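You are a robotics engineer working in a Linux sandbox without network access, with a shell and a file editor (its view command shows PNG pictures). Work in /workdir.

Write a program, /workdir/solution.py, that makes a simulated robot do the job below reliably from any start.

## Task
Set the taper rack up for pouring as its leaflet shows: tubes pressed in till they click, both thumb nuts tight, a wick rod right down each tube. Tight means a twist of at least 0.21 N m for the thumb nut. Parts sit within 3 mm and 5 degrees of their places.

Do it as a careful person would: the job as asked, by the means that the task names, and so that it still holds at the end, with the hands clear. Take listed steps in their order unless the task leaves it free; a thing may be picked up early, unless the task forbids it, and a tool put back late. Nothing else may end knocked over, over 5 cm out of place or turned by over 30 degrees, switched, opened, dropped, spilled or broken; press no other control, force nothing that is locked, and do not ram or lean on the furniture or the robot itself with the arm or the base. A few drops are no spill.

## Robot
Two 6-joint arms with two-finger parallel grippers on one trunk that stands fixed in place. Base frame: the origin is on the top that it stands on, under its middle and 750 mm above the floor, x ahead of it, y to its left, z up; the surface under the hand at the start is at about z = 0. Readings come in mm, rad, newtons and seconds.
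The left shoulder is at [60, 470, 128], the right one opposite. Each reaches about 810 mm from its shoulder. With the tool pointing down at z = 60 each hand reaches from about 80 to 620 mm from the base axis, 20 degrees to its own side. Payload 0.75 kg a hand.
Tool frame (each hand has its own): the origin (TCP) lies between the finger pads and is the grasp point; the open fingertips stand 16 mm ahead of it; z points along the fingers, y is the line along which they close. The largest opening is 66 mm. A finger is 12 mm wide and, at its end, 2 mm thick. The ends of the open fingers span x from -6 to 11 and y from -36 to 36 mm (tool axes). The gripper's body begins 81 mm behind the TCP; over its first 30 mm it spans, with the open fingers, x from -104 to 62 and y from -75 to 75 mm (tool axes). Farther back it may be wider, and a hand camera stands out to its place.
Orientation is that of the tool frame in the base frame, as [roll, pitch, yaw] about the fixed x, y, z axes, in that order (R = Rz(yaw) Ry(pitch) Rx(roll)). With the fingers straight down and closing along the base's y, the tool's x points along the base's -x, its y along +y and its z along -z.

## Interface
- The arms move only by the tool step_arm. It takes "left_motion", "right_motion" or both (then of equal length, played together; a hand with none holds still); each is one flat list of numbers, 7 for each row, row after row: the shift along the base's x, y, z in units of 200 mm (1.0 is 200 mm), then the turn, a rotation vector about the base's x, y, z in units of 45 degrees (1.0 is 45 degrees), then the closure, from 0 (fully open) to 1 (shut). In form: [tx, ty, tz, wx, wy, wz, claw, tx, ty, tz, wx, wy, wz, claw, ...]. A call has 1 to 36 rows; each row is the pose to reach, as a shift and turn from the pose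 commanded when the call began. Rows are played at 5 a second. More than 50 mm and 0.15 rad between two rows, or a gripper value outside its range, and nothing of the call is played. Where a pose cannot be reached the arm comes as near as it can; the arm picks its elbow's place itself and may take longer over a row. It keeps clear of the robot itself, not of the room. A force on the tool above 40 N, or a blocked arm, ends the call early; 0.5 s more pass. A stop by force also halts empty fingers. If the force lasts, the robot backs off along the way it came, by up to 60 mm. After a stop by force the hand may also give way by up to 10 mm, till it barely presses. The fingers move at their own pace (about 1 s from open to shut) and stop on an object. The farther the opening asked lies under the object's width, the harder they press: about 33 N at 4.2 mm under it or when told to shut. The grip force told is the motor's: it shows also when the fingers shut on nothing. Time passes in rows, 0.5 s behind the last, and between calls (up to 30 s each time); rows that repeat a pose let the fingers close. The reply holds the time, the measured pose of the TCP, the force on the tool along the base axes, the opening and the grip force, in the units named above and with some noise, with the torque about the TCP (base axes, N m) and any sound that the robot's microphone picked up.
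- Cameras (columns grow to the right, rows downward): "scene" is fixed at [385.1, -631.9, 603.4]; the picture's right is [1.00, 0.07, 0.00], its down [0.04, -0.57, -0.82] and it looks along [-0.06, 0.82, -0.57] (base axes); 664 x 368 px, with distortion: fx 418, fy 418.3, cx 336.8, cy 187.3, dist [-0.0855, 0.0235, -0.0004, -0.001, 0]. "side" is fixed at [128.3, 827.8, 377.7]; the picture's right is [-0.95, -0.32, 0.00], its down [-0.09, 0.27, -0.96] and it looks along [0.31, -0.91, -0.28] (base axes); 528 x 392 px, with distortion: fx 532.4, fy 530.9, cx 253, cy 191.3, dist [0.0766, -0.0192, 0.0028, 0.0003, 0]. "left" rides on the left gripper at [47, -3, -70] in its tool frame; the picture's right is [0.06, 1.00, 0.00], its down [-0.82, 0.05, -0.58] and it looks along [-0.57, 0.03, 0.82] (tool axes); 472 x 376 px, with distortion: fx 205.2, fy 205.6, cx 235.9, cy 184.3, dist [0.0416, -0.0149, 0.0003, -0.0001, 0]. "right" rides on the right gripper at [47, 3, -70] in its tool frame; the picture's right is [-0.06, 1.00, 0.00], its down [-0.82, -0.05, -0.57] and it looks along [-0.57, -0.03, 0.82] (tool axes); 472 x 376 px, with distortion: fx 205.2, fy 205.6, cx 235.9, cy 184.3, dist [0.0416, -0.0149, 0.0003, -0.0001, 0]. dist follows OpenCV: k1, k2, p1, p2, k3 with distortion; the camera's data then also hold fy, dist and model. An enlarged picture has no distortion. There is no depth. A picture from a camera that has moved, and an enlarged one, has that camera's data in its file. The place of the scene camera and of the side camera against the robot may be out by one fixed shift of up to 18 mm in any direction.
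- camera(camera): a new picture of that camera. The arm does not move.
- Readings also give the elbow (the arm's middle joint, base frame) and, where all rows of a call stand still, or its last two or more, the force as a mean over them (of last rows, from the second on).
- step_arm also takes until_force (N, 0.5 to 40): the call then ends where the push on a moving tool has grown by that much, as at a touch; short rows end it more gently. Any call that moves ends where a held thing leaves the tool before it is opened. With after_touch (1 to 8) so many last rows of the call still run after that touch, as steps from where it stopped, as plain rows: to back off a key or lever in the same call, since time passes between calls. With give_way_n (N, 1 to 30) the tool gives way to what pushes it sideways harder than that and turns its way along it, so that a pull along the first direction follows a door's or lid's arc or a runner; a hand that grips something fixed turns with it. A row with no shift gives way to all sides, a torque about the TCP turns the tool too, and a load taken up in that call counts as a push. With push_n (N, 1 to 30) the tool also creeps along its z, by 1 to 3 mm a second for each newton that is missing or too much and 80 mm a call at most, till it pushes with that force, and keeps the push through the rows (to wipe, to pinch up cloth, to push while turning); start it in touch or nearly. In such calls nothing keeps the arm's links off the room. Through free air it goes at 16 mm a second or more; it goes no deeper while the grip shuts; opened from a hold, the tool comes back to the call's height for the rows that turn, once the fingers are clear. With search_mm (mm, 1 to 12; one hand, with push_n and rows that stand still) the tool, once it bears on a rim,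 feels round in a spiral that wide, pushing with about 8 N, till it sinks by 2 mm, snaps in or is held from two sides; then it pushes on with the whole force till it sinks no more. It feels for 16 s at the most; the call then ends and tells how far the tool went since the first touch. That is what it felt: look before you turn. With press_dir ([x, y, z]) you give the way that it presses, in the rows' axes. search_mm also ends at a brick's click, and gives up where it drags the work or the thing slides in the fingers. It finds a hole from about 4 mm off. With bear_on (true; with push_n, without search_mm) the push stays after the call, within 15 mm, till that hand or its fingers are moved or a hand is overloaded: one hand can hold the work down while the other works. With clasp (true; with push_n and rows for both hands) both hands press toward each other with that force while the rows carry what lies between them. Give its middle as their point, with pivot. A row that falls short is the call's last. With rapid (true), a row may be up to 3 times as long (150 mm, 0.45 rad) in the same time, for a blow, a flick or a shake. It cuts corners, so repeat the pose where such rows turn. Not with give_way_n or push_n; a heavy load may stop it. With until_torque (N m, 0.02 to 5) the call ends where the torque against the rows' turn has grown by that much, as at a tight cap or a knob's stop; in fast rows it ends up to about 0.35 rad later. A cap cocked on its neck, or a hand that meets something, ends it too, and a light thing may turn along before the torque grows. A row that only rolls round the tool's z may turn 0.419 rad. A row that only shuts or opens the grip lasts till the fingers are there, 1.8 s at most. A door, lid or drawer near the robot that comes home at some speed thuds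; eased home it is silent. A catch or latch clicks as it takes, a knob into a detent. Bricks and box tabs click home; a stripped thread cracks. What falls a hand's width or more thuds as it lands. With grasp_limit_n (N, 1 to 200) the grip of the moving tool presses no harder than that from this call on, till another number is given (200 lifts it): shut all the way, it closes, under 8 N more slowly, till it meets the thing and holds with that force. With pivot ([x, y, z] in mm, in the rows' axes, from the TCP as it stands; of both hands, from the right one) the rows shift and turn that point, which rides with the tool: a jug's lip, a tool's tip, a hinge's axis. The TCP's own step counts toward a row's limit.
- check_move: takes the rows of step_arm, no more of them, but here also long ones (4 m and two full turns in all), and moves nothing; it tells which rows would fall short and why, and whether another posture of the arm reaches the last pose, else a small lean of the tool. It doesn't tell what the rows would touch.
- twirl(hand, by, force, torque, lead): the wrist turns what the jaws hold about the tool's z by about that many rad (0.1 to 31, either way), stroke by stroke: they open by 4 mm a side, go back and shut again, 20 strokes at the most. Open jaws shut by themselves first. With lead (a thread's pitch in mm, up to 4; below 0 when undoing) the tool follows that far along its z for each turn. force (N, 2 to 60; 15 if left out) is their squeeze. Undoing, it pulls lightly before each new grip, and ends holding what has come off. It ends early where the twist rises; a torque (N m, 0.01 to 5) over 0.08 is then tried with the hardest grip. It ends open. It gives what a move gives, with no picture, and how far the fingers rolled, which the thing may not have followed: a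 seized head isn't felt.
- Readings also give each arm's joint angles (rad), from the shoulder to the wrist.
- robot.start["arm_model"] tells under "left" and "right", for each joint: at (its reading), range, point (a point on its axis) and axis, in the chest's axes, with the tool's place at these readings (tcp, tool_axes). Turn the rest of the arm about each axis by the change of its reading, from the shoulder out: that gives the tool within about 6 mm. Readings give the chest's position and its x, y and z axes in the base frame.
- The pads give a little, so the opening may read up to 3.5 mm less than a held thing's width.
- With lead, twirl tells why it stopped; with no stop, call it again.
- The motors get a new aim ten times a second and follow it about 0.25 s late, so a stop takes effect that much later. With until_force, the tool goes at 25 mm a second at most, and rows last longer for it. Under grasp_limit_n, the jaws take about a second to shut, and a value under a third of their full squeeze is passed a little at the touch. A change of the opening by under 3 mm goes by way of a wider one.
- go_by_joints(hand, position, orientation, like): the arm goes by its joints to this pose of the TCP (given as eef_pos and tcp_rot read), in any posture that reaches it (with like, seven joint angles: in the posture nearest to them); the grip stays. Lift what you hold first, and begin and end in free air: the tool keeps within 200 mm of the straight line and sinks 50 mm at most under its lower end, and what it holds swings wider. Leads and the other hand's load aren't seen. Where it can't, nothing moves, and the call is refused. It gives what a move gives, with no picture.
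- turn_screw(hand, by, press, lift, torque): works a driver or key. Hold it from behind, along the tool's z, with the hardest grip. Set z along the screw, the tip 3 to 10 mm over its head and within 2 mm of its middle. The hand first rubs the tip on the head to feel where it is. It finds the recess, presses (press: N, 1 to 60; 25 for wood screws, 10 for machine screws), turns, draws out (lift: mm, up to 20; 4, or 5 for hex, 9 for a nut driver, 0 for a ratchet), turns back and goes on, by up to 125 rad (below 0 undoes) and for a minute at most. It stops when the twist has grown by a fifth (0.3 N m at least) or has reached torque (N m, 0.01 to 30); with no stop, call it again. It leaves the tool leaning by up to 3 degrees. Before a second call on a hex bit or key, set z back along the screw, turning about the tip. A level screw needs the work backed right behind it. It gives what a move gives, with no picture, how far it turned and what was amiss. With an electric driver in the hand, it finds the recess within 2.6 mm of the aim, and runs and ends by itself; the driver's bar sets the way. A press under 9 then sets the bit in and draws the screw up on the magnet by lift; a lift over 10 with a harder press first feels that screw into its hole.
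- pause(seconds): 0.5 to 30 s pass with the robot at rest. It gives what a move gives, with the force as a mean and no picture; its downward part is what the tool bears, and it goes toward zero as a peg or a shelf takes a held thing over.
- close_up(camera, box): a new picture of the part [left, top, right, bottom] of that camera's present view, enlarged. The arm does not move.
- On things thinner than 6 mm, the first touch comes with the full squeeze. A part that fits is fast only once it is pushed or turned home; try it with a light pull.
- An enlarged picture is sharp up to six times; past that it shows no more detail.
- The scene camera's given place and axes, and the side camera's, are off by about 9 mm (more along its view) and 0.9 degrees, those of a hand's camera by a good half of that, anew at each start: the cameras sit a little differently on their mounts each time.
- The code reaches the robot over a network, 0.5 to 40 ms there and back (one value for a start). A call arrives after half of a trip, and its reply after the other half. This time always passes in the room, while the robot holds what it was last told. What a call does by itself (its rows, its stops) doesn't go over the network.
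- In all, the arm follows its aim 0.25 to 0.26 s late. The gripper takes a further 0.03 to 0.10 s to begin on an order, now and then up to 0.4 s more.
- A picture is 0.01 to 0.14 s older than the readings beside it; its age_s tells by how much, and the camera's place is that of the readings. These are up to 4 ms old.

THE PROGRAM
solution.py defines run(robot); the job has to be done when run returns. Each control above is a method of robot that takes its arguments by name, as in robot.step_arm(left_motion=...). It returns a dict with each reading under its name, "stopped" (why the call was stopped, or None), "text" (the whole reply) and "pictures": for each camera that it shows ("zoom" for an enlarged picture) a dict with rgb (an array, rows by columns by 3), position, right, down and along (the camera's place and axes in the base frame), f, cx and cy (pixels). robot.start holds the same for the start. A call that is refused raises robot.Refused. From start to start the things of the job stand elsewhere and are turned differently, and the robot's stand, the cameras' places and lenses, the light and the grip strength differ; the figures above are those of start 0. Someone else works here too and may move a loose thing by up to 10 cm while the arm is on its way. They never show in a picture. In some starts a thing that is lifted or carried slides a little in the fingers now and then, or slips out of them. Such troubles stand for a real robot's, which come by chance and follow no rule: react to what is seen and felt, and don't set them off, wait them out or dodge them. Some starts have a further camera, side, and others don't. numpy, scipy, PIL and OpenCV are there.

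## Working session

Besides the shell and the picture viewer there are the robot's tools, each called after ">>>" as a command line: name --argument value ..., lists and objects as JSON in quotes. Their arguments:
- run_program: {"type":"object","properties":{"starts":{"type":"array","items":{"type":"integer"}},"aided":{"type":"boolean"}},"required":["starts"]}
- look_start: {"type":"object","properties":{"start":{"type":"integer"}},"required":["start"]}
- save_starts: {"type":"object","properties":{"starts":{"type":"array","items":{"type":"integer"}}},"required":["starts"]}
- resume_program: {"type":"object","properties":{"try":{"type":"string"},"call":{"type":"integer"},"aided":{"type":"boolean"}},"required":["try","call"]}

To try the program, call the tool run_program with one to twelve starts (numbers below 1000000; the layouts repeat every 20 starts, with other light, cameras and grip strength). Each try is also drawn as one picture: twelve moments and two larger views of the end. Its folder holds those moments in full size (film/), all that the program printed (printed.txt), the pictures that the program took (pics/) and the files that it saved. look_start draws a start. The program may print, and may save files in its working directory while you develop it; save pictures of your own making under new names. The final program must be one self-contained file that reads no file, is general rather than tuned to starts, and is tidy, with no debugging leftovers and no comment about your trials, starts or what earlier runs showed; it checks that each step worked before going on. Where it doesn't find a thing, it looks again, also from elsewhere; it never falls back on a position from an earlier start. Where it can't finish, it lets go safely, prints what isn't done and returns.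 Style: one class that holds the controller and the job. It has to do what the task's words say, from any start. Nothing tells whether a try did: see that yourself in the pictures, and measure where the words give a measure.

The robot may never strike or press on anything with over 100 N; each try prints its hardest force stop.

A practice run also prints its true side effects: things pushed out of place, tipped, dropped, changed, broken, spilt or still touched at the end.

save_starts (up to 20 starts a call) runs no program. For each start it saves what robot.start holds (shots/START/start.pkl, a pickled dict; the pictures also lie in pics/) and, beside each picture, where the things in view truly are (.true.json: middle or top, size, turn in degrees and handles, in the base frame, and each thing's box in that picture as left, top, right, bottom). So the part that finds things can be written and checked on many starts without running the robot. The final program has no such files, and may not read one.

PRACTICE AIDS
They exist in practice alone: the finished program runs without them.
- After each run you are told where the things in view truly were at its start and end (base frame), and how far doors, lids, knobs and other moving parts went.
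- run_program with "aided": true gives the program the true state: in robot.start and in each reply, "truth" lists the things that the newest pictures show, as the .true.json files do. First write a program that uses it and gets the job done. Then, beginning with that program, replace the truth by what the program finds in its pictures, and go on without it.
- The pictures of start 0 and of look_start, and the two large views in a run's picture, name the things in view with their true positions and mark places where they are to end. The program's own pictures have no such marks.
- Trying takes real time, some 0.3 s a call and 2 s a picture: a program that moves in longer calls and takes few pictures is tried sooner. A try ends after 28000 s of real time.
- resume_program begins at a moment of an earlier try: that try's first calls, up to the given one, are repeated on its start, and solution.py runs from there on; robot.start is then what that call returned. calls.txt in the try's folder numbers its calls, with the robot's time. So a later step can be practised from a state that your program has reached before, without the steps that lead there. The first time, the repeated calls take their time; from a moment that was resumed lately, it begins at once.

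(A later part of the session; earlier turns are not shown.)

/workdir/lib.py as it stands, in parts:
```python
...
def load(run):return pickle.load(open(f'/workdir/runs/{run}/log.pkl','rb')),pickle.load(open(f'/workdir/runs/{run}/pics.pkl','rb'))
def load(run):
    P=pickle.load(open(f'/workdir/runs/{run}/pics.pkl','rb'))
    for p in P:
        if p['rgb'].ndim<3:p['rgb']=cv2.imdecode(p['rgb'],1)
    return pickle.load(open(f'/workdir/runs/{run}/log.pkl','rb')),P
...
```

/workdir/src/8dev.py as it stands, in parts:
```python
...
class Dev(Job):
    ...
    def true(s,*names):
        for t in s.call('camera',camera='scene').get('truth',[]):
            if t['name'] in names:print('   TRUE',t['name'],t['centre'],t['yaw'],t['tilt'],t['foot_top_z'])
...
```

```bash
cd /workdir; cat src/5job.py
```

```text
SAFE_HEIGHT = 160.0
SURVEY = [('left', 130, 230, 0), ('left', 130, 230, 18), ('right', 130, -130, 0), ('right', 130, -130, 18)]
FURTHER_SURVEY = [('left', 300, 300, 8), ('right', 300, -200, 8), ('left', 260, 90, 10), ('left', 150, 420, 5),
                  ('right', 150, -300, 5)]


class Job:
    """Controller of both arms, and the job. A step that goes amiss raises RuntimeError."""

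    def __init__(self, robot):
        self.robot, self.reading, self.sounds = robot, robot.start, []
        self.left, self.right = self.arms = [arm_of(robot.start, hand) for hand in ('left', 'right')]
        self.state, self.cov = np.zeros(20), np.diag(np.tile(FLAW_SPREAD, 2) ** 2)
        self.rng = np.random.default_rng(0)
        for k, arm in enumerate(self.arms):
            arm.flaws, arm.lens = slice(10 * k, 10 * k + 10), robot.start['pictures'][arm.hand]
            arm.claw, arm.way, arm.band, arm.load, arm.parked = 0.0, np.zeros(6), DEAD_BAND, None, False
            given = pose_of(arm.lens['position'], [arm.lens[key] for key in ('right', 'down', 'along')])
            arm.mount = inv(self.read(arm)) @ given
        self.things = []
        self.rack = self.new_thing('rack', rack_shape(), (135, 30, 18), np.pi)
        self.rod_block = self.new_thing('rod block', block_shape(40), (50, 50, 40), np.pi / 2)
        self.tube_block = self.new_thing('tube block', block_shape(22), (50, 50, 22), np.pi / 2)
        self.trough = self.new_thing('trough', trough_shape(), (130, 25, 10), np.pi)
        self.nuts = [self.new_thing('nut', nut_shape(), (12, 12, 14), 0.1) for _ in POSTS]
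        self.tube_block.parts = [(tube_shape(), (*slot, 107)) for slot in SLOTS]
        self.rod_block.parts = [(rod_shape(), (*slot, 134)) for slot in SLOTS]

    def new_thing(self, name, shape, size, period):
        """A thing on the table; its x, y and yaw join the arms' flaws in the Kalman filter's state."""
        first = len(self.state)
        self.state, self.cov = np.pad(self.state, (0, 3)), np.pad(self.cov, (0, 3))
        self.things.append(SimpleNamespace(name=name, shape=shape, size=size, period=period, parts=[], pose=None,
                                           slot=slice(first, first + 3)))
        return self.things[-1]

    # Readings

    def call(self, name, **arguments):
        reply = getattr(self.robot, name)(**arguments)
        if 'left_eef_pos' in reply:
            self.reading = reply
        self.sounds += str(reply.get('heard', '')).replace(',', ' ').split()
        return reply

    def sense(self, arm, name):
        return np.array(self.reading[f'{arm.hand}_{name}'])

    def angles(self, arm):
        return self.sense(arm, 'joint angles')[JOINTS]

    def read(self, arm):
        return pose(self.sense(arm, 'eef_pos'), Rotation.from_euler('xyz', self.sense(arm, 'tcp_rot')).as_matrix())

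    def error(self, arm, angles):
        """How far the tool truly lies from where it is read, as far as the pictures have shown."""
        tool, jacobian = forward(arm, angles)
        return apart(tool, forward(arm, angles + flaw_effects(jacobian) @ self.state[arm.flaws])[0])

    def tool(self, arm):
        return nudged(self.read(arm), self.error(arm, self.angles(arm)))

    # Motion. Friction leaves each joint a dead band behind its command; arm.way tells on which side.

    def angles_for(self, arm, goal):
        rounding = apart(self.read(arm), forward(arm, self.angles(arm))[0])
        angles = posture(arm, goal)[0]
        for _ in range(3):
            angles = solve(arm, nudged(goal, rounding - self.error(arm, angles)), angles)[0]
        return angles

    def step(self, arm, twists, **options):
        """Plays turns and shifts from the commanded pose, with further rows where a step is too long."""
        path = [np.zeros(6)]
        for twist in twists:
            change = twist - path[-1]
            count = 1 + int(max(np.linalg.norm(change[:3]) / 0.145, np.linalg.norm(change[3:]) / 48))
            path += list(np.linspace(path[-1], twist, count + 1)[1:])
        rows = [np.r_[twist[3:] / 200, twist[:3] / (45 * DEG), arm.claw] for twist in path[1:37]]
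        return self.call('step_arm', **{f'{arm.hand}_motion': np.ravel(rows).tolist()}, **options)

    def glide(self, arm, end, pace, **options):
        """A straight, eased move of the TCP to these joint angles, led by the joints' dead bands."""
        start = self.angles(arm)
        first = before = forward(arm, start)[0]
        whole = apart(first, forward(arm, end)[0])
        count = int(min(30, 1 + max(np.linalg.norm(whole[3:]) / pace, np.linalg.norm(whole[:3]) / 0.085)))
        way, twists = arm.way, []
        for part in np.r_[np.arange(1, count + 1) / count, 1]:
            part = part * part * (3 - 2 * part)
            there, jacobian = forward(arm, start + part * (end - start))
            there[:3, 3] = first[:3, 3] + part * whole[3:]
            way = np.clip(way + np.linalg.lstsq(jacobian, apart(before, there), rcond=None)[0] / 0.002, -1, 1)
            twists.append(apart(first, there) + jacobian @ ((way - arm.way) * arm.band))
            before = there
        arm.way, arm.parked = way, False
        return self.step(arm, twists, **options)

    def travel(self, arm, goal, pace=28.0, **options):
        start, end = self.angles(arm), self.angles_for(arm, goal)
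        if np.linalg.norm(end - start) > 2.6:
            self.glide(arm, (start + end) / 2, pace, **options)
        return self.glide(arm, end, pace, **options)

    def lowest(self, arm):
        """The lowest point of the fingers or of what they hold, in tool axes."""
        return arm.load.tip if arm.load else np.array([0.0, 0.0, 16.0])

    def aloft(self, arm, goal):
        """The pose over this one at which the hand and its load pass above everything."""
        tip = self.lowest(arm)
        return leaned(arm, raised(goal, max(0, SAFE_HEIGHT - carry(goal, tip)[2])), tip)

    def rise(self, arm):
        if carry(self.tool(arm), self.lowest(arm))[2] < SAFE_HEIGHT - 15:
            self.travel(arm, self.aloft(arm, self.tool(arm)))

    def park(self, arm):
        if not arm.parked:
            self.rise(arm)
            side = np.sign(arm.shoulder[1])
            self.travel(arm, pose((290, 400 * side, 280), tool_axes(-20 * DEG * side)))
            arm.parked = True

    def fly(self, arm, goal, **options):
        """Up, across and down to a pose, with the other arm out of the way."""
        self.park(self.right if arm is self.left else self.left)
        self.rise(arm)
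        via = self.aloft(arm, goal)
        reply = self.travel(arm, via)
        return self.travel(arm, goal, 16, **options) if np.abs(via - goal).max() > 1e-6 else reply

    def settle(self, arm, goal, points, tolerance=0.45):
        """Brings points of the tool (tool axes) over their goals. Each try comes in slowly and from the side
        that the joints turn from on the way down, so that their friction acts alike every time."""
        down = np.where(self.angles_for(arm, raised(goal, -10)) > self.angles_for(arm, goal), 1, -1)
        for _ in range(8):
            here = forward(arm, self.angles(arm))[0]
            angles = self.angles_for(arm, goal) + (down - arm.way) * arm.band
            self.step(arm, [apart(here, forward(arm, angles - down * (2 * arm.band + 0.012) * part)[0])
                            for part in (1, 1, 0.7, 0.45, 0.25, 0.1, 0, 0)])
            arm.way = down
            miss = np.atleast_2d(carry(self.tool(arm), points) - carry(goal, points))
            if np.linalg.norm(miss[:, :2], axis=1).max() < tolerance and np.abs(miss[:, 2]).max() < 2:
                break
            tolerance *= 1.12

    def sink(self, arm, depth, force, pace=1.5):
        """Straight down, till the push has grown by force; tells whether it has."""
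        depths = np.linspace(0, depth, min(35, int(depth / pace) + 1) + 1)[1:]
        return bool(self.step(arm, [np.r_[np.zeros(5), -z] for z in depths], until_force=force)['stopped'])

    def jaws(self, arm, gap, **options):
        arm.claw = float(np.clip(1 - gap / 66, 0, 1))
        return self.step(arm, [np.zeros(6)] * 2, **options)

    # Seeing

    def shoot(self, arm, points=None):
        """A picture of the hand's camera; given points in the base frame, an enlarged one round them."""
        if points is None:
            picture = self.call('camera', camera=arm.hand)['pictures'][arm.hand]
        else:
            size = np.array(arm.lens['rgb'].shape[1::-1])
            spots = np.clip(pixels(arm.lens, carry(inv(self.tool(arm) @ arm.mount), points)), 0, size)
            half = size * np.clip(((np.ptp(spots, axis=0) + 24) / size).max(), 1 / 6, 0.6) / 2
            middle = np.clip((spots.min(0) + spots.max(0)) / 2, half, size - half)
            corners = np.r_[middle - half, middle + half].astype(int).tolist()
            picture = self.call('close_up', camera=arm.hand, box=corners)['pictures']['zoom']
        shot = dict(picture, image=picture['rgb'].astype(np.float32), zoom=picture['f'] / arm.lens['f'],
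                    arm=arm, read=self.read(arm), angles=self.angles(arm))
        shot['mask'] = finger_mask(shot, arm.mount, self.sense(arm, 'finger_gap'))
        return shot

    def camera(self, shot):
        return nudged(shot['read'], self.error(shot['arm'], shot['angles'])) @ shot['arm'].mount

    def fit(self, shape, expected, cov, shots, blockers=()):
        """The best fit of a shape near its expected pose in camera axes: pose, share of edges found, information."""
        starts = [expected] + search(shape, expected, cov, shots[0], blockers, self.rng)
        fits = [refine(shape, start, expected, cov, shots[:1], blockers) for start in starts]
        best = max(fits, key=lambda fit: fit[1])
        return refine(shape, best[0], expected, cov, shots, blockers) if len(shots) > 1 else best

    def calibrate(self, arm):
        """Finds how the camera sits on the hand from the outline of the open fingers."""
        tips = carry(self.tool(arm), [(8, -45, 16), (8, 45, 16), (-10, 0, -10)])
        shots = [dict(shot, mask=shot['mask'] & False) for shot in (self.shoot(arm), self.shoot(arm, tips))]
        cov = adjoint(arm.mount) @ spread(0.4, (4, 4, 8)) @ adjoint(arm.mount).T
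        seen, share, _ = self.fit(finger_shape(66), inv(arm.mount), cov, shots)
        if share > 0.7:
            arm.mount = inv(seen)
        return share > 0.7

    def where(self, thing):
        return flat(*self.state[thing.slot])

    def whole(self, thing):
        """A thing's shape with the solids of the parts that stand in it."""
        shape = thing.shape
        for part, place in thing.parts:
            shape = joined(shape, part, place, False)
        return shape

    def blockers(self, shot, but=None):
        """What may hide edges in a shot: solids, their pose in camera axes, and a margin."""
        arm, to_camera = shot['arm'], inv(self.camera(shot))
        found = [(self.whole(thing)[1], to_camera @ self.where(thing), 1.0) for thing in self.things
                 if thing is not but and thing.pose is not None]
        return found + ([(arm.load.shape[1], inv(arm.mount) @ arm.load.held, 1.5)] if arm.load else [])

    def suppose(self, thing, place, doubt):
        """Starts a thing's estimate afresh."""
        self.state[thing.slot] = place
        self.cov[thing.slot, :] = self.cov[:, thing.slot] = 0
        self.cov[thing.slot, thing.slot] = np.diag(np.square(doubt))

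    def locate(self, thing, shots):
        """Fits a thing in shots from one pose, and learns its place and the arm's flaws from that."""
        arm, where = shots[0]['arm'], self.where(thing)
        camera, jacobian = self.camera(shots[0]), forward(arm, shots[0]['angles'])[1]
        from_tool = adjoint(inv(where) @ pose(shots[0]['read'][:3, 3]))
        effect = np.zeros((6, len(self.state)))
        effect[:, arm.flaws] = -from_tool @ jacobian @ flaw_effects(jacobian)
        effect[:, thing.slot] = adjoint(pose(axes=where[:3, :3].T))[:, [3, 4, 2]]
        cov = effect @ self.cov @ effect.T + from_tool @ spread(0.2, 0.7) @ from_tool.T
        expected = inv(camera) @ where
        seen, share, information = self.fit(self.whole(thing), expected, cov, shots, self.blockers(shots[0], thing))
        if share < 0.55:
            return False
        self.state = self.state + self.cov @ effect.T @ np.linalg.solve(cov, twist_of(inv(expected) @ seen))
        gain = np.linalg.solve(np.eye(6) + information @ cov, information)
        self.cov = self.cov - self.cov @ effect.T @ gain @ effect @ self.cov
        thing.pose = self.camera(shots[0]) @ seen
        return True

    def look(self, arm, thing, focus=None):
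        """Locates a thing from where the hand is; returns the shots, or None if it is not where it was."""
        self.cov[thing.slot, thing.slot] += np.diag([2, 2, 0.015]) ** 2
        if focus is None:
            focus = carry(self.where(thing), surface(self.whole(thing)[1]))
        shots = [self.shoot(arm), self.shoot(arm, focus)]
        return shots if self.locate(thing, shots) else None

    def spot(self, shape, expected, cov, shots, but=None):
        """Pose of a part in the base frame, and the share of its edges found."""
        camera = self.camera(shots[0])
        seen, share, _ = self.fit(shape, inv(camera) @ expected, cov, shots, self.blockers(shots[0], but))
        return camera @ seen, share

    def view(self, arm, point, distance, azimuth, tilt=0.0):
        """Brings a point into the free part of the hand's picture, leaning as little as the reach allows."""
        axes, aim = tool_axes(azimuth, tilt), arm.mount[:3, 3] + distance * unit(np.array([-0.2, 0, 1]))
        goal = leaned(arm, pose(point - axes @ aim, axes), aim, 570)
        self.fly(arm, self.aloft(arm, goal))

    def view_thing(self, arm, thing):
        x, y, yaw = self.state[thing.slot]
        point = np.array([x, y, thing.size[2]])
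        azimuth = bearing(arm, point)
        if thing.period > 2:
            azimuth += wrap(yaw + np.pi / 2 - azimuth, np.pi)
        self.view(arm, point, 240, azimuth)

    def nearest_arm(self, point):
        return min(self.arms, key=lambda arm: np.linalg.norm(arm.shoulder[:2] - point[:2]))

    def overview(self, hand, x, y, tilt):
        arm, axes = getattr(self, hand), tool_axes(0, tilt * DEG)
        self.rise(arm)
        self.travel(arm, leaned(arm, pose(np.array([x, y, 400]) - axes @ arm.mount[:3, 3], axes)))
        return self.shoot(arm)

    def pick_out(self, thing, shots, arm=None):
        """Takes a close look at the likeliest sightings of a thing till one fits it."""
        others = [other for other in self.things if other is not thing and other.pose is not None]
        tried = []
        for _, x, y, yaw in sorted((seen for shot in shots for seen in sightings(shot, self.camera(shot), thing)), reverse=True):
            point = np.array([[x, y, 0]])
            if len(tried) == 3 or any(np.hypot(x - u, y - v) < 25 for u, v in tried) or any(
                    footprint_gap(other, self.where(other), point)[0] < 8 for other in others):
                continue
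            tried.append((x, y))
            looker = arm or self.nearest_arm(point[0])
            self.suppose(thing, (x, y, yaw), (20, 20, 0.12))
            self.view_thing(looker, thing)
            if self.locate(thing, [self.shoot(looker)]):
                return True
        return False

    def find(self, thing, shots=(), arm=None):
        """Finds a thing in the given shots, or else in new ones from above the whole table."""
        thing.pose = None
        if self.pick_out(thing, shots, arm):
            return
        for hand, *place in SURVEY + FURTHER_SURVEY:
            self.park(self.right if hand == 'left' else self.left)
            if self.pick_out(thing, [self.overview(hand, *place)], arm):
                return
        raise RuntimeError(f'the {thing.name} is not to be seen')

    def inspect(self, arm, thing):
        """Close shots of a thing, after finding it again if it has been moved."""
        for _ in range(3):
            if thing.pose is not None:
                self.view_thing(arm, thing)
                shots = self.look(arm, thing)
                if shots:
                    return shots
            point = self.where(thing)[:3, 3]
            self.view(arm, point, 400, bearing(arm, point))
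            self.find(thing, [self.shoot(arm)], arm)
        raise RuntimeError(f'the {thing.name} does not show clearly')

    def survey(self):
        shots = []
        for arm in self.arms:
            self.rise(arm)
        for hand, *place in SURVEY:
            shots.append(self.overview(hand, *place))
            arm = shots[-1]['arm']
            if not getattr(arm, 'calibrated', False):
                arm.calibrated = self.calibrate(arm)
        self.find(self.rack, shots, self.left)
        self.find(self.tube_block, shots[:2], self.left)
        self.find(self.rod_block, shots[2:], self.right)
        for thing in [self.trough] + self.nuts:
            self.find(thing, shots)
```

```bash
cd /workdir; cat src/6steps.py src/8dev.py x_tube.py; cat lib.py show.py lay.py
```

```text
    # Gripping and carrying

    def obstacles(self, but=None, axis=None):
        """Points on everything that stands on the table, but for one thing and for what is gripped at an upright axis."""
        points = np.vstack([carry(self.where(thing), surface(self.whole(thing)[1])) for thing in self.things
                            if thing is not but and thing.pose is not None])
        return points if axis is None else points[np.linalg.norm(points[:, :2] - axis[:2], axis=1) > 13]

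    def best_pose(self, arm, poses, gap, points, most=580, height=0):
        """Of (cost, pose) pairs, the cheapest one that the arm reaches, also that much higher, with room for the hand."""
        rated = []
        for cost, goal in poses:
            length = stretch(arm, raised(goal, height))
            if length < most:
                room = min(clearance(raised(goal, z), gap, points) for z in (0, 12, 30, 60))
                rated.append((cost + max(0, length - 555) / 40 + max(0, 9 - room) / 3 + 10 * (room < 1), goal))
        for cost, goal in sorted(rated, key=lambda pair: pair[0]):
            angles, miss = posture(arm, goal)
            if miss < 1 and angles[2] < 2.75:
                return cost, goal
        return np.inf, None

    def around(self, arm, point, tilt, span=150):
        """(cost, pose) pairs for the TCP at a point, facing all ways."""
        return [(abs(off) / 120, pose(point, tool_axes(bearing(arm, point) + off * DEG, tilt)))
                for off in range(-span, span + 1, 10)]

    def grasp(self, arm, goal, gap, shape, where, tip, width):
        """Comes down on a part that stands at pose where, shuts the fingers and checks what they hold."""
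        arm.claw = 1 - gap / 66
        self.fly(arm, leaned(arm, raised(goal, 45)))
        self.settle(arm, leaned(arm, raised(goal, 34)), (0, 0, 0), 1.0)
        if self.travel(arm, goal, 6, until_force=10)['stopped']:
            raise RuntimeError('the fingers met something on the way down')
        self.jaws(arm, 0)
        if not width - 4.5 < self.sense(arm, 'finger_gap') < width + 2:
            raise RuntimeError('the fingers did not shut on the part')
        held = inv(self.tool(arm)) @ where
        held[1, 3] = 0
        arm.load = SimpleNamespace(shape=shape, held=held, width=width, own_tip=np.array(tip, float), tip=carry(held, tip))

    def lift(self, arm, height):
        self.travel(arm, leaned(arm, raised(self.tool(arm), height), self.lowest(arm), 595), 7)

    def check_load(self, arm, shots, cov):
        """Measures how the part lies in the fingers."""
        load = arm.load
        if self.sense(arm, 'finger_gap') < load.width - 6:
            raise RuntimeError('the part has left the fingers')
        seen, share, _ = self.fit(load.shape, inv(arm.mount) @ load.held, cov, shots)
        if share > 0.45:
            load.held = arm.mount @ seen
            load.tip = carry(load.held, load.own_tip)
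        return share > 0.45

    def upright(self, arm, goal, seat):
        """The tool pose nearest to goal that holds the part along the seat's z with its tip at the seat."""
        axis = goal[:3, :3] @ arm.load.held[:3, 2]
        axes = turn(unit(np.cross(axis, seat[:3, 2])) * np.arccos(min(1, axis @ seat[:3, 2]))) @ goal[:3, :3]
        return pose(seat[:3, 3] - axes @ arm.load.tip, axes)

    def release(self, arm, gap, height):
        self.jaws(arm, gap)
        arm.load = None
        self.lift(arm, height)

    def standing_parts(self, arm, block):
        """Poses of the parts that stand in a block."""
        shots, (shape, (_, _, top)) = self.inspect(arm, block), block.parts[0]
        lean = 1.5 if block is self.rod_block else 0.7
        foot = adjoint(pose((0, 0, block.size[2] - top)))
        cov = foot @ spread((lean, lean, 0.01), (0.6, 0.6, 0.5)) @ foot.T
        count, found = len(block.parts), []
        for slot in SLOTS:
            block.parts = [(shape, (*other, top)) for other in SLOTS if other != slot]
            where, share = self.spot(shape, block.pose @ pose((*slot, top)), cov, shots)
            found.append((share, slot, where))
        found = sorted(found, key=lambda entry: -entry[0])[:count]
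        block.parts = [(shape, (*slot, top)) for _, slot, _ in found]
        return [where for _, _, where in found]

    def take_from(self, arm, block, tilt, depth, gap, length, width):
        """Takes the handiest part out of a block, gripped that far under its top."""
        plans = []
        for k, where in enumerate(self.standing_parts(arm, block)):
            poses = self.around(arm, carry(where, (0, 0, -depth)), tilt)
            cost, goal = self.best_pose(arm, poses, gap, self.obstacles(axis=where[:3, 3]), height=35)
            plans.append((cost + np.linalg.norm(where[:3, 3] - arm.shoulder) / 200, k, goal, where))
        cost, k, goal, where = min(plans, key=lambda plan: plan[0])
        if goal is None:
            raise RuntimeError(f'the {block.name} is out of reach')
        self.grasp(arm, goal, gap, block.parts[k][0], where, (0, 0, -length), width)
        del block.parts[k]
        self.lift(arm, 45)

    # Tubes

    def set_tube(self, x):
        arm, depth = self.left, 15
        point = carry(self.where(self.rack), (x, 0, TUBE_TOP - depth))
        poses = [(cost + tilt / 40, goal) for tilt in range(0, 41, 5) for cost, goal in self.around(arm, point, tilt * DEG, 90)]
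        goal = self.best_pose(arm, poses, 30, self.obstacles(), height=30)[1]
        if goal is None:
            raise RuntimeError('the rack is out of reach')
        self.take_from(arm, self.tube_block, np.arccos(-goal[2, 2]), depth, 40, TUBE_LENGTH, 22)
        for attempt in range(4):
            seat = self.where(self.rack) @ pose((x, 0, BASE_TOP))
            hover = leaned(arm, self.upright(arm, goal, raised(seat, 28)), arm.load.tip)
            self.travel(arm, hover, 10) if attempt else self.fly(arm, hover, until_force=10)
            shots = self.look(arm, self.rack, carry(seat, surface([box((-50, -50, 0), (50, 50, 0)), drum(0, 0, 0, 125, 12)])))
            if not shots:
                self.inspect(arm, self.rack)
                continue
            self.check_load(arm, shots, spread((3, 3, 0.01), (2, 2, 6)))
            seat = self.rack.pose @ pose((x, 0, BASE_TOP))
            self.settle(arm, self.upright(arm, goal, raised(seat, 4)), arm.load.tip)
            if self.press_home(arm, seat):
                self.release(arm, 30, 45)
                self.rack.shape = joined(self.rack.shape, tube_shape(), (x, 0, TUBE_TOP))
                return
        raise RuntimeError('a tube does not click in')

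    def press_home(self, arm, seat):
        self.sounds.clear()
        for depth, force in ((26, 9), (8, 12)):
            self.sink(arm, depth, force)
            self.tell(arm, 'sink tip %s' % carry(inv(seat) @ self.tool(arm), arm.load.tip))
            if self.sounds[-1:] == ['snap']:
                return True
        return False


import pickle,time,traceback
np.set_printoptions(precision=2,suppress=True,linewidth=200)
U6=np.r_[[1/DEG]*3,1,1,1]
class Dev(Job):
    def __init__(s,robot,ck=None):
        s.log=[];s.pics=[];s.t0=time.time();s.n=0;s.fits=[];s.quiet=0
        if ck: s.__dict__.update(pickle.loads(ck));s.robot=robot;print('resumed',s.n,robot.start.get('clock'),s.reading['clock'])
        else: Job.__init__(s,robot)
        s.log.append(dict(name='start',kw={},r={k:v for k,v in robot.start.items() if k!='pictures'},n=s.n))
    def say(s,*a):print(f'#{s.n} t{s.reading["clock"]:.0f}',*a)
    def check(s,name):
        s.say('CHECKPOINT',name)
        pickle.dump({k:v for k,v in s.__dict__.items() if k not in('robot','log','pics','fits','t0')},open(f'ck_{name}.pkl','wb'))
    def call(s,name,**kw):
        s.n+=1;r=Job.call(s,name,**kw)
        s.log.append(dict(name=name,kw=kw,r={k:v for k,v in r.items() if k!='pictures'},n=s.n))
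        for c,p in r.get('pictures',{}).items():
            s.pics.append(dict(p,hand=kw.get('camera'),n=s.n,tag=getattr(s,'tag',None),r={k:v for k,v in s.reading.items() if k not in('pictures','text')}))
        if r.get('stopped') or r.get('heard'):s.say('  ',name,'STOP',r.get('stopped'),'HEARD',r.get('heard'))
        return r
    def shoot(s,arm,points=None):
        sh=Job.shoot(s,arm,points);sh['n']=s.n;s.pics[-1].update(mount=arm.mount,camera=s.camera(sh));return sh
    def fit(s,shape,expected,cov,shots,blockers=()):
        f=Job.fit(s,shape,expected,cov,shots,blockers);s.share=f[1];s.moved=twist_of(inv(expected)@f[0])*U6
        s.fits.append(dict(shape=shape,expected=expected,cov=cov,ns=[x['n'] for x in shots],blockers=blockers,seen=f[0],share=f[1],who=traceback.extract_stack()[-2].name));return f
    def locate(s,thing,shots,*a,**k):
        ok=Job.locate(s,thing,shots,*a,**k);s.say('locate',shots[0]['arm'].hand,thing.name,ok,'%.2f'%s.share,s.state[thing.slot]*[1,1,1/DEG],'moved',s.moved);return ok
    def spot(s,*a,**k):
        r=Job.spot(s,*a,**k);s.say('  spot %.2f'%s.share,s.moved);return r
    def check_load(s,arm,*a,**k):
        r=Job.check_load(s,arm,*a,**k);s.say('  load %.2f'%s.share,s.moved,'tip',arm.load.tip);return r
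    def settle(s,arm,goal,points,*a,**k):
        n=s.n;Job.settle(s,arm,goal,points,*a,**k);s.say('  settle',s.n-n,(carry(s.tool(arm),points)-carry(goal,points)).ravel(),'stretch %.0f tilt %.0f'%(stretch(arm,goal),np.arccos(min(1,-goal[2,2]))/DEG))
    def lift(s,arm,h,*a,**k):
        T=s.tool(arm);Job.lift(s,arm,h,*a,**k);s.say('  lift',h,apart(T,s.tool(arm))*U6,'gap',s.sense(arm,'finger_gap'),'grip',s.sense(arm,'gripper_force'),'F',s.sense(arm,'ft_force'))
    def grasp(s,arm,goal,*a,**k):
        Job.grasp(s,arm,goal,*a,**k);s.say('  grasp miss',apart(goal,s.tool(arm))*U6,'held',arm.load.held[:3,3])
    def tell(s,a,tag):
        s.say('  ',tag,'F',s.sense(a,'ft_force'),'M',s.sense(a,'moment'),'gap',s.sense(a,'finger_gap'))
    def true(s,*names):
        for t in s.call('camera',camera='scene').get('truth',[]):
            if t['name'] in names:print('   TRUE',t['name'],t['centre'],t['yaw'],t['tilt'],t['foot_top_z'])
    def save(s):
        for p in s.pics:p['rgb']=cv2.imencode('.png',p['rgb'])[1]
        pickle.dump(s.log,open('log.pkl','wb'));pickle.dump(s.pics,open('pics.pkl','wb'));pickle.dump(s.fits,open('fits.pkl','wb'))
CK=None
def run(robot):
    import io,contextlib
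    s=Dev(robot,CK);out=io.StringIO();res='ok'
    with contextlib.redirect_stdout(out):
        try: res=experiment(s) or res
        except Exception as e: print(traceback.format_exc());res=repr(e)
    open('out.txt','w').write(out.getvalue());s.save();print(res,'wall %.0f'%(time.time()-s.t0))
def bands(s,a):
    out=[]
    for k,d in enumerate((.03,-.06,.06,-.06,.06,-.03)):
        q=s.angles(a);T,J=forward(a,q);r0=s.read(a);tw=apart(T,forward(a,q+d)[0])
        s.step(a,[tw*x for x in(.3,.7,.9,1,1)]);J=forward(a,q+d/2)[1]
        if 0<k<5:out.append(np.linalg.solve(J,tw-apart(r0,s.read(a)))*np.sign(d)*500)
    a.way=-np.ones(6);s.say('bands',a.hand,np.mean(out,0),np.std(out,0))
def experiment(s):
    s.survey()
    for a in s.arms:
        s.park(a);bands(s,a);s.fly(a,pose((400,np.sign(a.shoulder[1])*90,210),tool_axes(bearing(a,np.array([400,np.sign(a.shoulder[1])*90,0])),.2)));bands(s,a)
    s.check('survey')
    for x in sorted(HOLES,key=lambda x:-np.linalg.norm(carry(s.where(s.rack),(x,0,0))-s.left.shoulder)):s.set_tube(x)
    s.inspect(s.left,s.rack);s.check('tubes')
import pickle,time,glob,sys,json
for _f in sorted(glob.glob('/workdir/src/[1-7]*.py')):exec(compile(open(_f).read(),_f,'exec'))
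from mont import mont
np.set_printoptions(precision=2,suppress=True,linewidth=200)
def gam(p,g=.7):return np.ascontiguousarray((255*(p['rgb'][:,:,::-1]/255.)**g).astype('u1'))
def rd(r,h):return pose(r[h+'_eef_pos'],Rotation.from_euler('xyz',r[h+'_tcp_rot']).as_matrix())
def load(run):return pickle.load(open(f'/workdir/runs/{run}/log.pkl','rb')),pickle.load(open(f'/workdir/runs/{run}/pics.pkl','rb'))
def load(run):
    P=pickle.load(open(f'/workdir/runs/{run}/pics.pkl','rb'))
    for p in P:
        if p['rgb'].ndim<3:p['rgb']=cv2.imdecode(p['rgb'],1)
    return pickle.load(open(f'/workdir/runs/{run}/log.pkl','rb')),P
def shot_of(p):
    s=dict(p,image=p['rgb'].astype('f4'),zoom=p['f']/205.2);s['mask']=finger_mask(s,p['mount'],p['r'][p['hand']+'_finger_gap']);return s
def draw(p,items,s=2):
    im=cv2.resize(gam(p,.65),None,fx=s,fy=s,interpolation=cv2.INTER_CUBIC)
    for (shape,seen,bl),col in zip(items,[(0,255,0),(255,0,255),(255,255,0),(0,0,255),(0,255,255)]*9):
        X=carry(seen,visible_edges(shape,seen,bl)[0]);X=X[in_view(p,X)]
        for u in pixels(p,X):cv2.circle(im,(int(round((u[0]+.5)*s-.5)),int(round((u[1]+.5)*s-.5))),1,col,-1)
    cv2.putText(im,str(p['n']),(5,25),0,.9,(0,255,255),2);return im
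def show(run,ns,cols=3,w=620,out='pics/m.png'):
    L,P=load(run);F=pickle.load(open(f'/workdir/runs/{run}/fits.pkl','rb'))
    return [draw(shot_of(p),[(f['shape'],f['seen'],f['blockers']) for f in F if p['n'] in f['ns']]) if 'mount' in p else gam(p) for p in P if p['n'] in ns]
from lib import *
# show.py run n,n,n [run n,n ...]
ims=sum([show(r,[int(x) for x in ns.split(',')]) for r,ns in zip(sys.argv[1::2],sys.argv[2::2])],[])
c=min(3,len(ims)) if len(ims)!=4 else 2
mont(ims,'pics/m.png',c,{1:900,2:700,3:560}[c])
from lib import *
def truth(s,name):
    d={tuple(t['centre']):t for f in glob.glob(f'/workdir/shots/{s%20}/pics/*.true.json') for t in json.load(open(f))['things'] if t['name']==name}
    return list(d.values())
if __name__=='__main__':
  SL,SR=np.array([60,470]),np.array([60,-470]);D=lambda p,S:np.linalg.norm(np.array(p)[...,:2]-S,axis=-1).round().astype(int)
  ims=[]
  for s in range(20):
    r=truth(s,'rack base')[0];W=flat(*r['centre'][:2],wrap(r['yaw']*DEG-1.3,np.pi)+1.3)
    P=carry(W,[(x,0,0) for x in(-115,-60,60,115)]);N=[t['centre'] for t in truth(s,'thumb nut')];Rr=[t['centre'] for t in truth(s,'wick rod')];T=truth(s,'pouring trough')
    print(s,'yaw',round(heading(W[:3,0])/DEG),'L',D(P,SL),'R',D(P,SR),'nuts',[(int(D(n,SL)),int(D(n,SR))) for n in N],'rods L',D(Rr,SL).max(),'R',D(Rr,SR).max(),'trough',[(int(D(t['centre'],SL)),int(D(t['centre'],SR))) for t in T])
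    im=np.full((400,330,3),255,'u1');px=lambda p:np.round((np.array(p)[...,:2]*(1,-1)+(0,480))/2).astype('i4')
    for nm,c in(('rack base',(0,0,0)),('pouring trough',(0,0,255)),('tube block',(0,140,200)),('rod block',(0,160,0)),('thumb nut',(200,0,200)),('taper rack leaflet',(150,150,150))):
        for t in truth(s,nm):cv2.polylines(im,[px(carry(flat(*t['centre'][:2],t['yaw']*DEG),np.array([(1,1,0),(1,-1,0),(-1,-1,0),(-1,1,0)])*t['size']/2))],True,c,2)
    for S in(SL,SR):cv2.circle(im,tuple(px(S).tolist()),280,(255,150,0),1)
    cv2.putText(im,str(s),(3,390),0,.7,(0,0,0),2);ims.append(im)
  mont(ims,'pics/m.png',7,280)
```

```bash
cd /workdir; ls runs; ls runs/007_start4; cat runs/007_start4/out.txt; echo; cat runs/007_start16/out.txt
```

```text
002_start11
003_start0
004_start0
004_start4
005_start0
005_start4
006_start4
007_start0
007_start13
007_start16
007_start4
calls.txt
ck_survey.pkl
ck_tubes.pkl
film
film.png
fits.pkl
log.pkl
out.txt
pics
pics.pkl
printed.txt
solution.py
#15 t15 locate left rack True 0.92 [391.3   87.14  81.6 ] moved [  0.22   5.03  -2.56 -26.96 -13.59   6.24]
#17 t18 locate left tube block True 0.95 [398.96 300.93   8.28] moved [ 0.1   0.16  2.47  4.5   4.09 -4.32]
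#20 t24 locate right rod block True 0.96 [ 427.25 -149.93    4.22] moved [ 0.02  0.95 -1.84  8.56 -7.55 -0.69]
#23 t30 locate left trough True 0.95 [183.95 135.12  20.12] moved [ -0.08  -0.04   2.09 -31.77 -23.06   1.95]
#26 t37 locate right nut True 0.77 [ 269.28 -116.05    6.95] moved [-0.12  0.02  7.28  4.78 -5.58 -0.46]
#29 t44 locate left nut True 0.78 [173.02 245.67   2.43] moved [ 0.01  0.    2.52  4.95 -2.03 -0.24]
#36 t56 bands left [ 1.17  7.68  7.74  3.74  1.79 -0.28] [0.8  0.6  0.86 1.   0.93 0.68]
#43 t68 bands left [ 2.74 15.88  2.41  2.35  2.71 -1.01] [0.23 1.22 3.1  0.77 1.52 0.84]
#49 t77 bands right [ 1.53  6.63  6.37  4.15  1.32 -0.91] [0.7  1.01 1.59 1.39 1.07 0.75]
#57 t93 bands right [ 1.72 16.47  1.82  3.81  4.02  2.19] [0.08 1.69 1.94 0.31 1.37 0.73]
#57 t93 CHECKPOINT survey
#61 t99 locate left tube block True 0.94 [397.89 302.21   8.31] moved [ 0.01  0.07  0.12  0.09  0.12 -1.77]
#61 t99   spot 0.81 [ 0.19  0.17 -0.    0.01 -0.27 -0.06]
#61 t99   spot 0.81 [-0.16 -0.07  0.   -0.02  0.02  0.15]
#61 t99   spot 0.85 [0.06 0.29 0.   0.22 0.03 0.02]
#61 t99   spot 0.80 [ 0.15  0.17 -0.    0.19 -0.27 -0.08]
#65 t107   settle 2 [0.01 0.17 0.61] stretch 361 tilt 10
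#67 t111   grasp miss [ 0.34 -0.3   0.11  0.   -0.2  -0.31] held [ -2.57   0.   -15.09]
#68 t113   lift 45 [-0.26  0.11 -0.46 -0.45 -0.49 47.78] gap 21.0 grip 29.8 F [-0.1 -0.2 -2.7]
#73 t122 locate left rack True 0.93 [394.87  83.38  81.9 ] moved [-0.11 -0.04  0.05 -1.12 -2.    0.24]
#73 t122   load 0.83 [-0.51 -0.64  0.    0.31  0.07  1.93] tip [12.19 -0.8  77.81]
#76 t130   settle 3 [-0.28  0.39  0.04] stretch 548 tilt 9
#77 t133    step_arm STOP stopped in row 16 (left hand): the force on the tool changed by as much as was asked; the commanded pose now lies on the row's line, as far along as the tool got HEARD snap
#77 t133    sink tip [ -0.63   0.16 -11.86] F [-0.9  1.7  2.1] M [-0.14  0.    0.05] gap 21.0
#79 t137   lift 45 [-0.26 -0.12  0.03  0.94 -1.4  50.41] gap 29.7 grip 0.1 F [ 0.3 -0.2 -2.9]
#83 t141 locate left tube block True 0.94 [398.25 301.94   8.71] moved [ 0.    0.06 -0.08  0.05 -0.13 -0.86]
#83 t141   spot 0.82 [ 0.12  0.13 -0.   -0.05 -0.28 -0.07]
#83 t141   spot 0.11 [-0.02  0.84 -0.    1.81 -0.09  0.  ]
#83 t141   spot 0.84 [0.03 0.26 0.   0.2  0.05 0.03]
#83 t141   spot 0.84 [ 0.14  0.17 -0.    0.19 -0.31 -0.1 ]
#87 t150   settle 2 [-0.03 -0.26 -0.7 ] stretch 422 tilt 0
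#89 t153   grasp miss [ 0.5   0.05 -0.53 -0.23  0.74 -0.73] held [ -0.56   0.   -15.74]
#90 t156   lift 45 [ 0.12 -0.13  0.53  0.54  0.03 47.69] gap 20.8 grip 30.3 F [ 0.   0.6 -3.1]
#95 t165 locate left rack True 0.90 [394.66  83.2   81.77] moved [-0.   -0.02 -0.18  0.09  0.51  0.17]
#95 t165   load 0.83 [-0.14 -0.08  0.    1.43 -1.24  0.41] tip [-2.91 -0.76 79.84]
#97 t170   settle 2 [ 0.07  0.42 -0.15] stretch 551 tilt 1
#98 t174    step_arm STOP stopped in row 15 (left hand): the force on the tool changed by as much as was asked; the commanded pose now lies on the row's line, as far along as the tool got HEARD snap
#98 t174    sink tip [  0.43  -0.02 -11.68] F [-0.7  2.4 -4.2] M [-0.21  0.02 -0.02] gap 19.9
#100 t177   lift 45 [-0.46 -0.18 -0.    1.89 -2.57 49.43] gap 30.1 grip 0.0 F [-0.3 -0.6 -1.7]
#104 t181 locate left tube block True 0.96 [398.56 302.29   8.53] moved [ 0.01  0.04 -0.24  0.03  0.56 -0.52]
#104 t181   spot 0.35 [ 1.09  1.28 -0.    2.63 -2.14  0.18]
#104 t181   spot 0.20 [-1.09 -0.26 -0.   -0.13  3.69  0.01]
#104 t181   spot 0.84 [-0.03  0.2   0.    0.08 -0.01  0.04]
#104 t181   spot 0.82 [ 0.11  0.17 -0.    0.14 -0.39 -0.09]
#107 t188   settle 1 [0.16 0.35 0.21] stretch 435 tilt 0
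#109 t192   grasp miss [-0.07  0.23 -0.25 -0.76 -0.06 -2.21] held [ -0.61   0.   -17.21]
#110 t194   lift 45 [ 0.25 -0.02  0.59  1.42  0.28 47.43] gap 20.8 grip 30.1 F [ 0.4 -0.4 -2.6]
#115 t204 locate left rack True 0.79 [395.22  82.83  81.82] moved [ 0.05  0.01  0.09 -0.18 -0.26  0.33]
#115 t204   load 0.83 [ 0.06 -0.31 -0.   -0.38  0.1  -0.85] tip [-0.6   0.29 79.64]
#120 t215   settle 5 [ 0.05 -0.48 -0.3 ] stretch 530 tilt 0
#121 t219    step_arm STOP stopped in row 15 (left hand): the force on the tool changed by as much as was asked; the commanded pose now lies on the row's line, as far along as the tool got HEARD snap
#121 t219    sink tip [ -0.14   0.3  -11.82] F [-1.   0.9 -1.5] M [-0.15 -0.19 -0.03] gap 20.8
#123 t222   lift 45 [-0.24 -0.32  0.17  2.28 -2.79 50.04] gap 29.9 grip 0.1 F [-0.3 -0.3 -2.3]
#127 t227 locate left tube block True 0.97 [399.19 302.26   8.62] moved [-0.02  0.04  0.12  0.1  -0.04 -0.78]
#127 t227   spot 0.30 [ 0.92  1.6   0.    3.46 -1.78  0.17]
#127 t227   spot 0.10 [-0.06  1.18  0.    2.52  0.3   0.02]
#127 t227   spot 0.14 [ 0.52 -0.3  -0.   -0.56 -1.16 -0.04]
#127 t227   spot 0.78 [ 0.24  0.1   0.    0.04 -0.47 -0.02]
#130 t234   settle 1 [-0.77 -0.51 -0.86] stretch 462 tilt 0
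#132 t237   grasp miss [ 0.1   0.01 -0.58  0.1   0.51 -0.69] held [ -0.19   0.   -15.7 ]
#133 t239   lift 45 [ 0.24  0.42  0.43  0.74 -0.16 46.31] gap 21.1 grip 30.2 F [ 0.5 -0.5 -2.3]
#138 t249 locate left rack True 0.79 [395.66  82.59  81.73] moved [-0.01 -0.03 -0.1   0.19  0.02  1.06]
#138 t249   load 0.84 [-0.82  0.1   0.   -0.32  0.61 -0.8 ] tip [ 0.04 -0.86 81.1 ]
#140 t255   settle 2 [-0.04 -0.39 -0.51] stretch 507 tilt 1
#141 t258    step_arm STOP stopped in row 15 (left hand): the force on the tool changed by as much as was asked; the commanded pose now lies on the row's line, as far along as the tool got HEARD snap
#141 t258    sink tip [ -0.22   0.49 -12.22] F [ 0.1  0.6 -3.8] M [-0.12 -0.14 -0.01] gap 21.1
#143 t262   lift 45 [-0.28 -0.31  0.16  2.43 -2.07 50.57] gap 30.1 grip 0.0 F [-0.4  0.7 -2.4]
#147 t266 locate left rack True 0.78 [394.57  83.79  81.9 ] moved [-0.14 -0.    0.28  0.68  0.2  -1.75]
#147 t266 CHECKPOINT tubes

#15 t16 locate left rack True 0.82 [359.01 166.25 104.8 ] moved [ 3.01  1.73  3.37 -0.79 -2.15  2.92]
#17 t20 locate left tube block True 0.72 [473.89 -61.12  78.61] moved [-1.04  0.81  0.59 14.75  5.1  15.4 ]
#21 t28 locate right rod block True 0.78 [ 419.94 -303.31   -1.76] moved [ -0.76  -1.68  -1.82  39.01 -11.53  -6.31]
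#24 t33 locate left trough True 0.78 [140.32 177.68  59.54] moved [ -0.25   0.29  -0.62 -61.6    1.38   5.43]
#27 t40 locate right nut True 0.96 [296.71 -59.77  -2.37] moved [  0.15   0.16  -2.47 -19.68 -13.42  -1.68]
#29 t41 locate right nut False 0.20 [316. -44.   0.] moved [-0.04 -0.02  0.   -0.29 -1.87 -0.04]
#32 t47 locate left nut True 0.73 [214.91 394.01  -8.1 ] moved [ 0.    0.04 -8.3  -5.66  6.13 -0.37]
#39 t58 bands left [2.93 8.68 6.78 2.85 2.59 2.78] [1.36 0.73 0.97 0.72 0.6  0.24]
#46 t71 bands left [ 1.45 14.85  4.54  3.73  1.42 -0.53] [0.89 0.66 1.45 0.72 2.47 0.43]
#52 t80 bands right [ 1.28  8.29  3.92  2.52  4.83 -2.06] [1.04 1.58 1.28 1.41 1.95 2.15]
#60 t96 bands right [ 1.55 14.16  5.75  2.58  3.53 -0.15] [0.72 0.76 1.83 1.36 1.04 1.49]
#60 t96 CHECKPOINT survey
#64 t103 locate left tube block True 0.68 [470.79 -55.04  79.74] moved [-0.24 -0.36  0.06 -0.06 -0.12  2.1 ]
#64 t103   spot 0.28 [ 0.54  0.55  0.    1.1  -1.1   0.04]
#64 t103   spot 0.20 [-0.05 -0.44 -0.   -0.93  0.14  0.21]
#64 t103   spot 0.24 [ 0.03  0.12  0.    0.22 -0.04 -0.05]
#64 t103   spot 0.17 [-0.38  0.09  0.    0.28  0.67 -0.13]
Traceback (most recent call last):
  File "solution.py", line 1054, in run
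    try: res=experiment(s) or res
             ~~~~~~~~~~^^^
  File "solution.py", line 1069, in experiment
    for x in sorted(HOLES,key=lambda x:-np.linalg.norm(carry(s.where(s.rack),(x,0,0))-s.left.shoulder)):s.set_tube(x)
                                                                                                        ~~~~~~~~~~^^^
  File "solution.py", line 976, in set_tube
    self.take_from(arm, self.tube_block, np.arccos(-goal[2, 2]), depth, 40, TUBE_LENGTH, 22)
    ~~~~~~~~~~~~~~^^^^^^^^^^^^^^^^^^^^^^^^^^^^^^^^^^^^^^^^^^^^^^^^^^^^^^^^^^^^^^^^^^^^^^^^^^
  File "solution.py", line 962, in take_from
    raise RuntimeError(f'the {block.name} is out of reach')
RuntimeError: the tube block is out of reach
```

```bash
cd /workdir; grep -v locate runs/007_start0/out.txt | grep -v spot| cut -c1-190; grep -h bands runs/007_start13/out.txt; ls shots/0/pics; python3 -c "
import json
d=json.load(open('shots/0/pics/000_scene.true.json'))
print(d.keys())
for t in d['things']:print(t)
" | cut -c1-400
```

```text
#36 t55 bands left [ 2.26  9.31  4.36  3.48  5.96 -0.05] [1.16 0.65 0.59 0.94 1.14 1.29]
#43 t68 bands left [ 2.67 18.68 -0.06  3.88  5.28  2.89] [0.61 2.19 2.36 1.16 2.23 0.83]
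#49 t77 bands right [3.34 7.68 8.24 1.71 1.24 1.89] [0.92 1.12 1.08 0.78 0.9  0.89]
#57 t93 bands right [ 1.67 17.89  1.49  3.75  3.77  0.87] [1.29 3.34 3.22 1.73 1.23 1.02]
#57 t93 CHECKPOINT survey
#65 t108   settle 2 [-0.32 -0.33  0.86] stretch 355 tilt 20
#67 t112   grasp miss [ 0.2  -0.04  0.01  0.59  0.56 -0.15] held [ -4.81   0.   -14.37]
#68 t114   lift 45 [-0.1  -0.07 -0.05  0.79 -0.5  46.48] gap 20.8 grip 32.8 F [ 0.8 -0.8 -3.3]
#73 t124   load 0.79 [-0.39 -0.3   0.    0.28 -0.11  1.41] tip [26.27 -0.36 74.97]
#80 t139   settle 7 [-0.25 -0.35 -1.72] stretch 547 tilt 19
#81 t143    step_arm STOP stopped in row 16 (left hand): the force on the tool changed by as much as was asked; the commanded pose now lies on the row's line, as far along as the tool got HE
#81 t143    sink tip [  0.01  -0.39 -11.42] F [-0.5 -0.1 -3.1] M [-0.21 -0.19  0.01] gap 20.8
#83 t146   lift 45 [-0.38 -0.16 -0.02  1.91 -3.14 49.72] gap 30.0 grip 0.0 F [ 0.  -1.  -2.3]
#94 t166   settle 5 [-0.07 -0.69  0.15] stretch 421 tilt 10
#96 t170   grasp miss [0.46 0.29 0.4  0.13 0.57 0.14] held [ -2.59   0.   -14.63]
#97 t172   lift 45 [ 0.07  0.04 -0.02  0.01 -0.67 45.81] gap 20.7 grip 33.3 F [ 1.3 -0.9 -3.1]
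#102 t181   load 0.84 [-0.1  -0.17 -0.   -0.39  0.42  0.95] tip [13.37 -0.32 79.07]
#107 t193   settle 5 [ 0.42  0.51 -1.46] stretch 555 tilt 9
#108 t196    step_arm STOP stopped in row 14 (left hand): the force on the tool changed by as much as was asked; the commanded pose now lies on the row's line, as far along as the tool got H
#108 t196    sink tip [  0.11   0.14 -10.75] F [-0.5  0.9 -2.8] M [-0.16 -0.17 -0.04] gap 20.7
#110 t200   lift 45 [-0.53 -0.33  0.31  1.44 -2.69 51.73] gap 29.7 grip 0.1 F [-0.1 -0.5 -1.6]
#119 t215   settle 3 [ 0.12 -0.39  0.74] stretch 446 tilt 5
#121 t218   grasp miss [ 0.07  0.03 -0.14  1.01  1.03  0.53] held [ -0.59   0.   -14.48]
#122 t220   lift 45 [-0.04  0.32 -0.1   0.61 -0.06 45.02] gap 20.9 grip 33.1 F [ 0.7 -0.2 -2.1]
#127 t230   load 0.82 [-0.65 -0.21  0.    0.19  0.14  0.81] tip [ 6.81 -0.89 80.42]
#130 t238   settle 3 [ 0.06 -0.16 -1.14] stretch 546 tilt 5
#131 t242    step_arm STOP stopped in row 15 (left hand): the force on the tool changed by as much as was asked; the commanded pose now lies on the row's line, as far along as the tool got H
#131 t242    sink tip [ -0.3   -0.13 -11.04] F [ 0.3  0.1 -5.6] M [-0.19 -0.17  0.05] gap 20.9
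#133 t246   lift 45 [ 0.21  0.23 -0.18  1.62 -1.67 52.37] gap 29.9 grip 0.0 F [-1.2  0.1 -1.9]
#140 t257   settle 1 [ 0.1  -0.98 -0.74] stretch 493 tilt 0
#142 t261   grasp miss [ 0.06  0.3  -0.09 -0.95 -0.13 -0.61] held [ -0.79   0.   -15.61]
#143 t263   lift 45 [ 0.32 -0.24 -0.03  1.76 -0.95 44.55] gap 20.8 grip 33.1 F [ 0.9 -0.5 -2. ]
#148 t273   load 0.80 [ 0.07 -0.62 -0.   -1.17  0.59  0.24] tip [-0.49  0.49 80.14]
#153 t285   settle 5 [ 0.21 -0.61  0.12] stretch 539 tilt 1
#154 t289    step_arm STOP stopped in row 16 (left hand): the force on the tool changed by as much as was asked; the commanded pose now lies on the row's line, as far along as the tool got H
#154 t289    sink tip [  0.37  -0.13 -11.48] F [-1.7  1.1 -5.8] M [-0.12 -0.29  0.02] gap 20.8
#156 t292   lift 45 [ 0.18  0.36 -0.04  0.32  0.27 49.44] gap 29.9 grip 0.1 F [ 0.2 -0.4 -2.9]
#160 t298 CHECKPOINT tubes
#46 t76 bands left [0.23 5.45 7.79 3.6  3.05 0.41] [0.59 0.48 1.08 0.79 1.73 0.58]
#53 t88 bands left [ 2.23 15.07  6.53  3.85  0.81  0.3 ] [1.03 1.62 2.55 1.97 2.52 1.54]
#59 t97 bands right [ 2.26  5.93  7.97  2.83  2.75 -0.61] [1.22 1.18 1.56 0.53 2.01 0.53]
#67 t113 bands right [ 2.25 20.8  -3.19  3.26  8.74  1.54] [0.72 1.21 2.3  1.35 0.98 1.23]
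000_left.json
000_left.png
000_left.true.json
000_right.json
000_right.png
000_right.true.json
000_scene.json
000_scene.png
000_scene.true.json
000_side.json
000_side.png
000_side.true.json
dict_keys(['time_s', 'things'])
{'name': 'rack base', 'centre': [428.0, 67.0, 59.0], 'size': [270.0, 60.0, 118.0], 'yaw': -95.0, 'tilt': 0, 'foot_top_z': [0.0, 118.0], 'box': [354, 154, 393, 276]}
{'name': 'wick rod', 'centre': [450.0, -219.0, 71.0], 'size': [15.0, 15.0, 126.0], 'yaw': 111.0, 'tilt': 1, 'foot_top_z': [8.0, 134.0], 'box': [388, 287, 399, 330]}
{'name': 'wick rod', 'centre': [430.0, -167.0, 71.0], 'size': [15.0, 15.0, 126.0], 'yaw': 111.0, 'tilt': 1, 'foot_top_z': [8.0, 134.0], 'box': [375, 261, 385, 303]}
{'name': 'wick rod', 'centre': [379.0, -185.0, 71.0], 'size': [15.0, 15.0, 126.0], 'yaw': 111.0, 'tilt': 1, 'foot_top_z': [8.0, 134.0], 'box': [342, 266, 351, 311]}
{'name': 'wick rod', 'centre': [398.0, -238.0, 71.0], 'size': [15.0, 15.0, 126.0], 'yaw': 111.0, 'tilt': 1, 'foot_top_z': [8.0, 134.0], 'box': [352, 295, 362, 340]}
{'name': 'pouring trough', 'centre': [145.0, 189.0, 10.0], 'size': [260.0, 50.0, 20.0], 'yaw': 70.0, 'tilt': 0, 'foot_top_z': [0.0, 20.0], 'box': [218, 160, 291, 224]}
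{'name': 'mould tube', 'centre': [478.0, 301.0, 59.0], 'size': [22.0, 21.0, 96.0], 'yaw': 106.0, 'tilt': 0, 'foot_top_z': [11.0, 107.0], 'box': [391, 133, 402, 167]}
{'name': 'mould tube', 'centre': [463.0, 355.0, 59.0], 'size': [22.0, 21.0, 96.0], 'yaw': 106.0, 'tilt': 0, 'foot_top_z': [11.0, 107.0], 'box': [385, 123, 396, 156]}
{'name': 'mould tube', 'centre': [409.0, 340.0, 59.0], 'size': [22.0, 21.0, 96.0], 'yaw': 106.0, 'tilt': 0, 'foot_top_z': [11.0, 107.0], 'box': [364, 125, 375, 158]}
{'name': 'mould tube', 'centre': [424.0, 286.0, 59.0], 'size': [22.0, 21.0, 96.0], 'yaw': 106.0, 'tilt': 0, 'foot_top_z': [11.0, 107.0], 'box': [370, 135, 381, 169]}
{'name': 'thumb nut', 'centre': [318.0, 288.0, 8.0], 'size': [28.0, 28.0, 16.0], 'yaw': 50.0, 'tilt': 0, 'foot_top_z': [0.0, 16.0], 'box': [327, 164, 339, 173]}
{'name': 'thumb nut', 'centre': [286.0, 17.0, 8.0], 'size': [28.0, 28.0, 16.0], 'yaw': 78.0, 'tilt': 0, 'foot_top_z': [0.0, 16.0], 'box': [300, 231, 313, 244]}
{'name': 'tube block', 'centre': [444.0, 321.0, 11.0], 'size': [100.0, 100.0, 22.0], 'yaw': -74.0, 'tilt': 0, 'foot_top_z': [0.0, 22.0], 'box': [358, 150, 406, 179]}
{'name': 'rod block', 'centre': [415.0, -202.0, 20.0], 'size': [100.0, 100.0, 40.0], 'yaw': -69.0, 'tilt': 0, 'foot_top_z': [0.0, 40.0], 'box': [329, 290, 410, 368]}
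{'name': 'taper rack leaflet', 'centre': [630.0, 198.0, 133.0], 'size': [420.0, 193.0, 265.0], 'yaw': -87.0, 'tilt': 0, 'foot_top_z': [0.0, 265.0], 'box': [409, 60, 547, 261]}
{'name': 'lantern post', 'centre': [410.0, -380.0, 69.0], 'size': [18.0, 18.0, 119.0], 'yaw': -90.0, 'tilt': 0, 'foot_top_z': [9.0, 128.0]}
```

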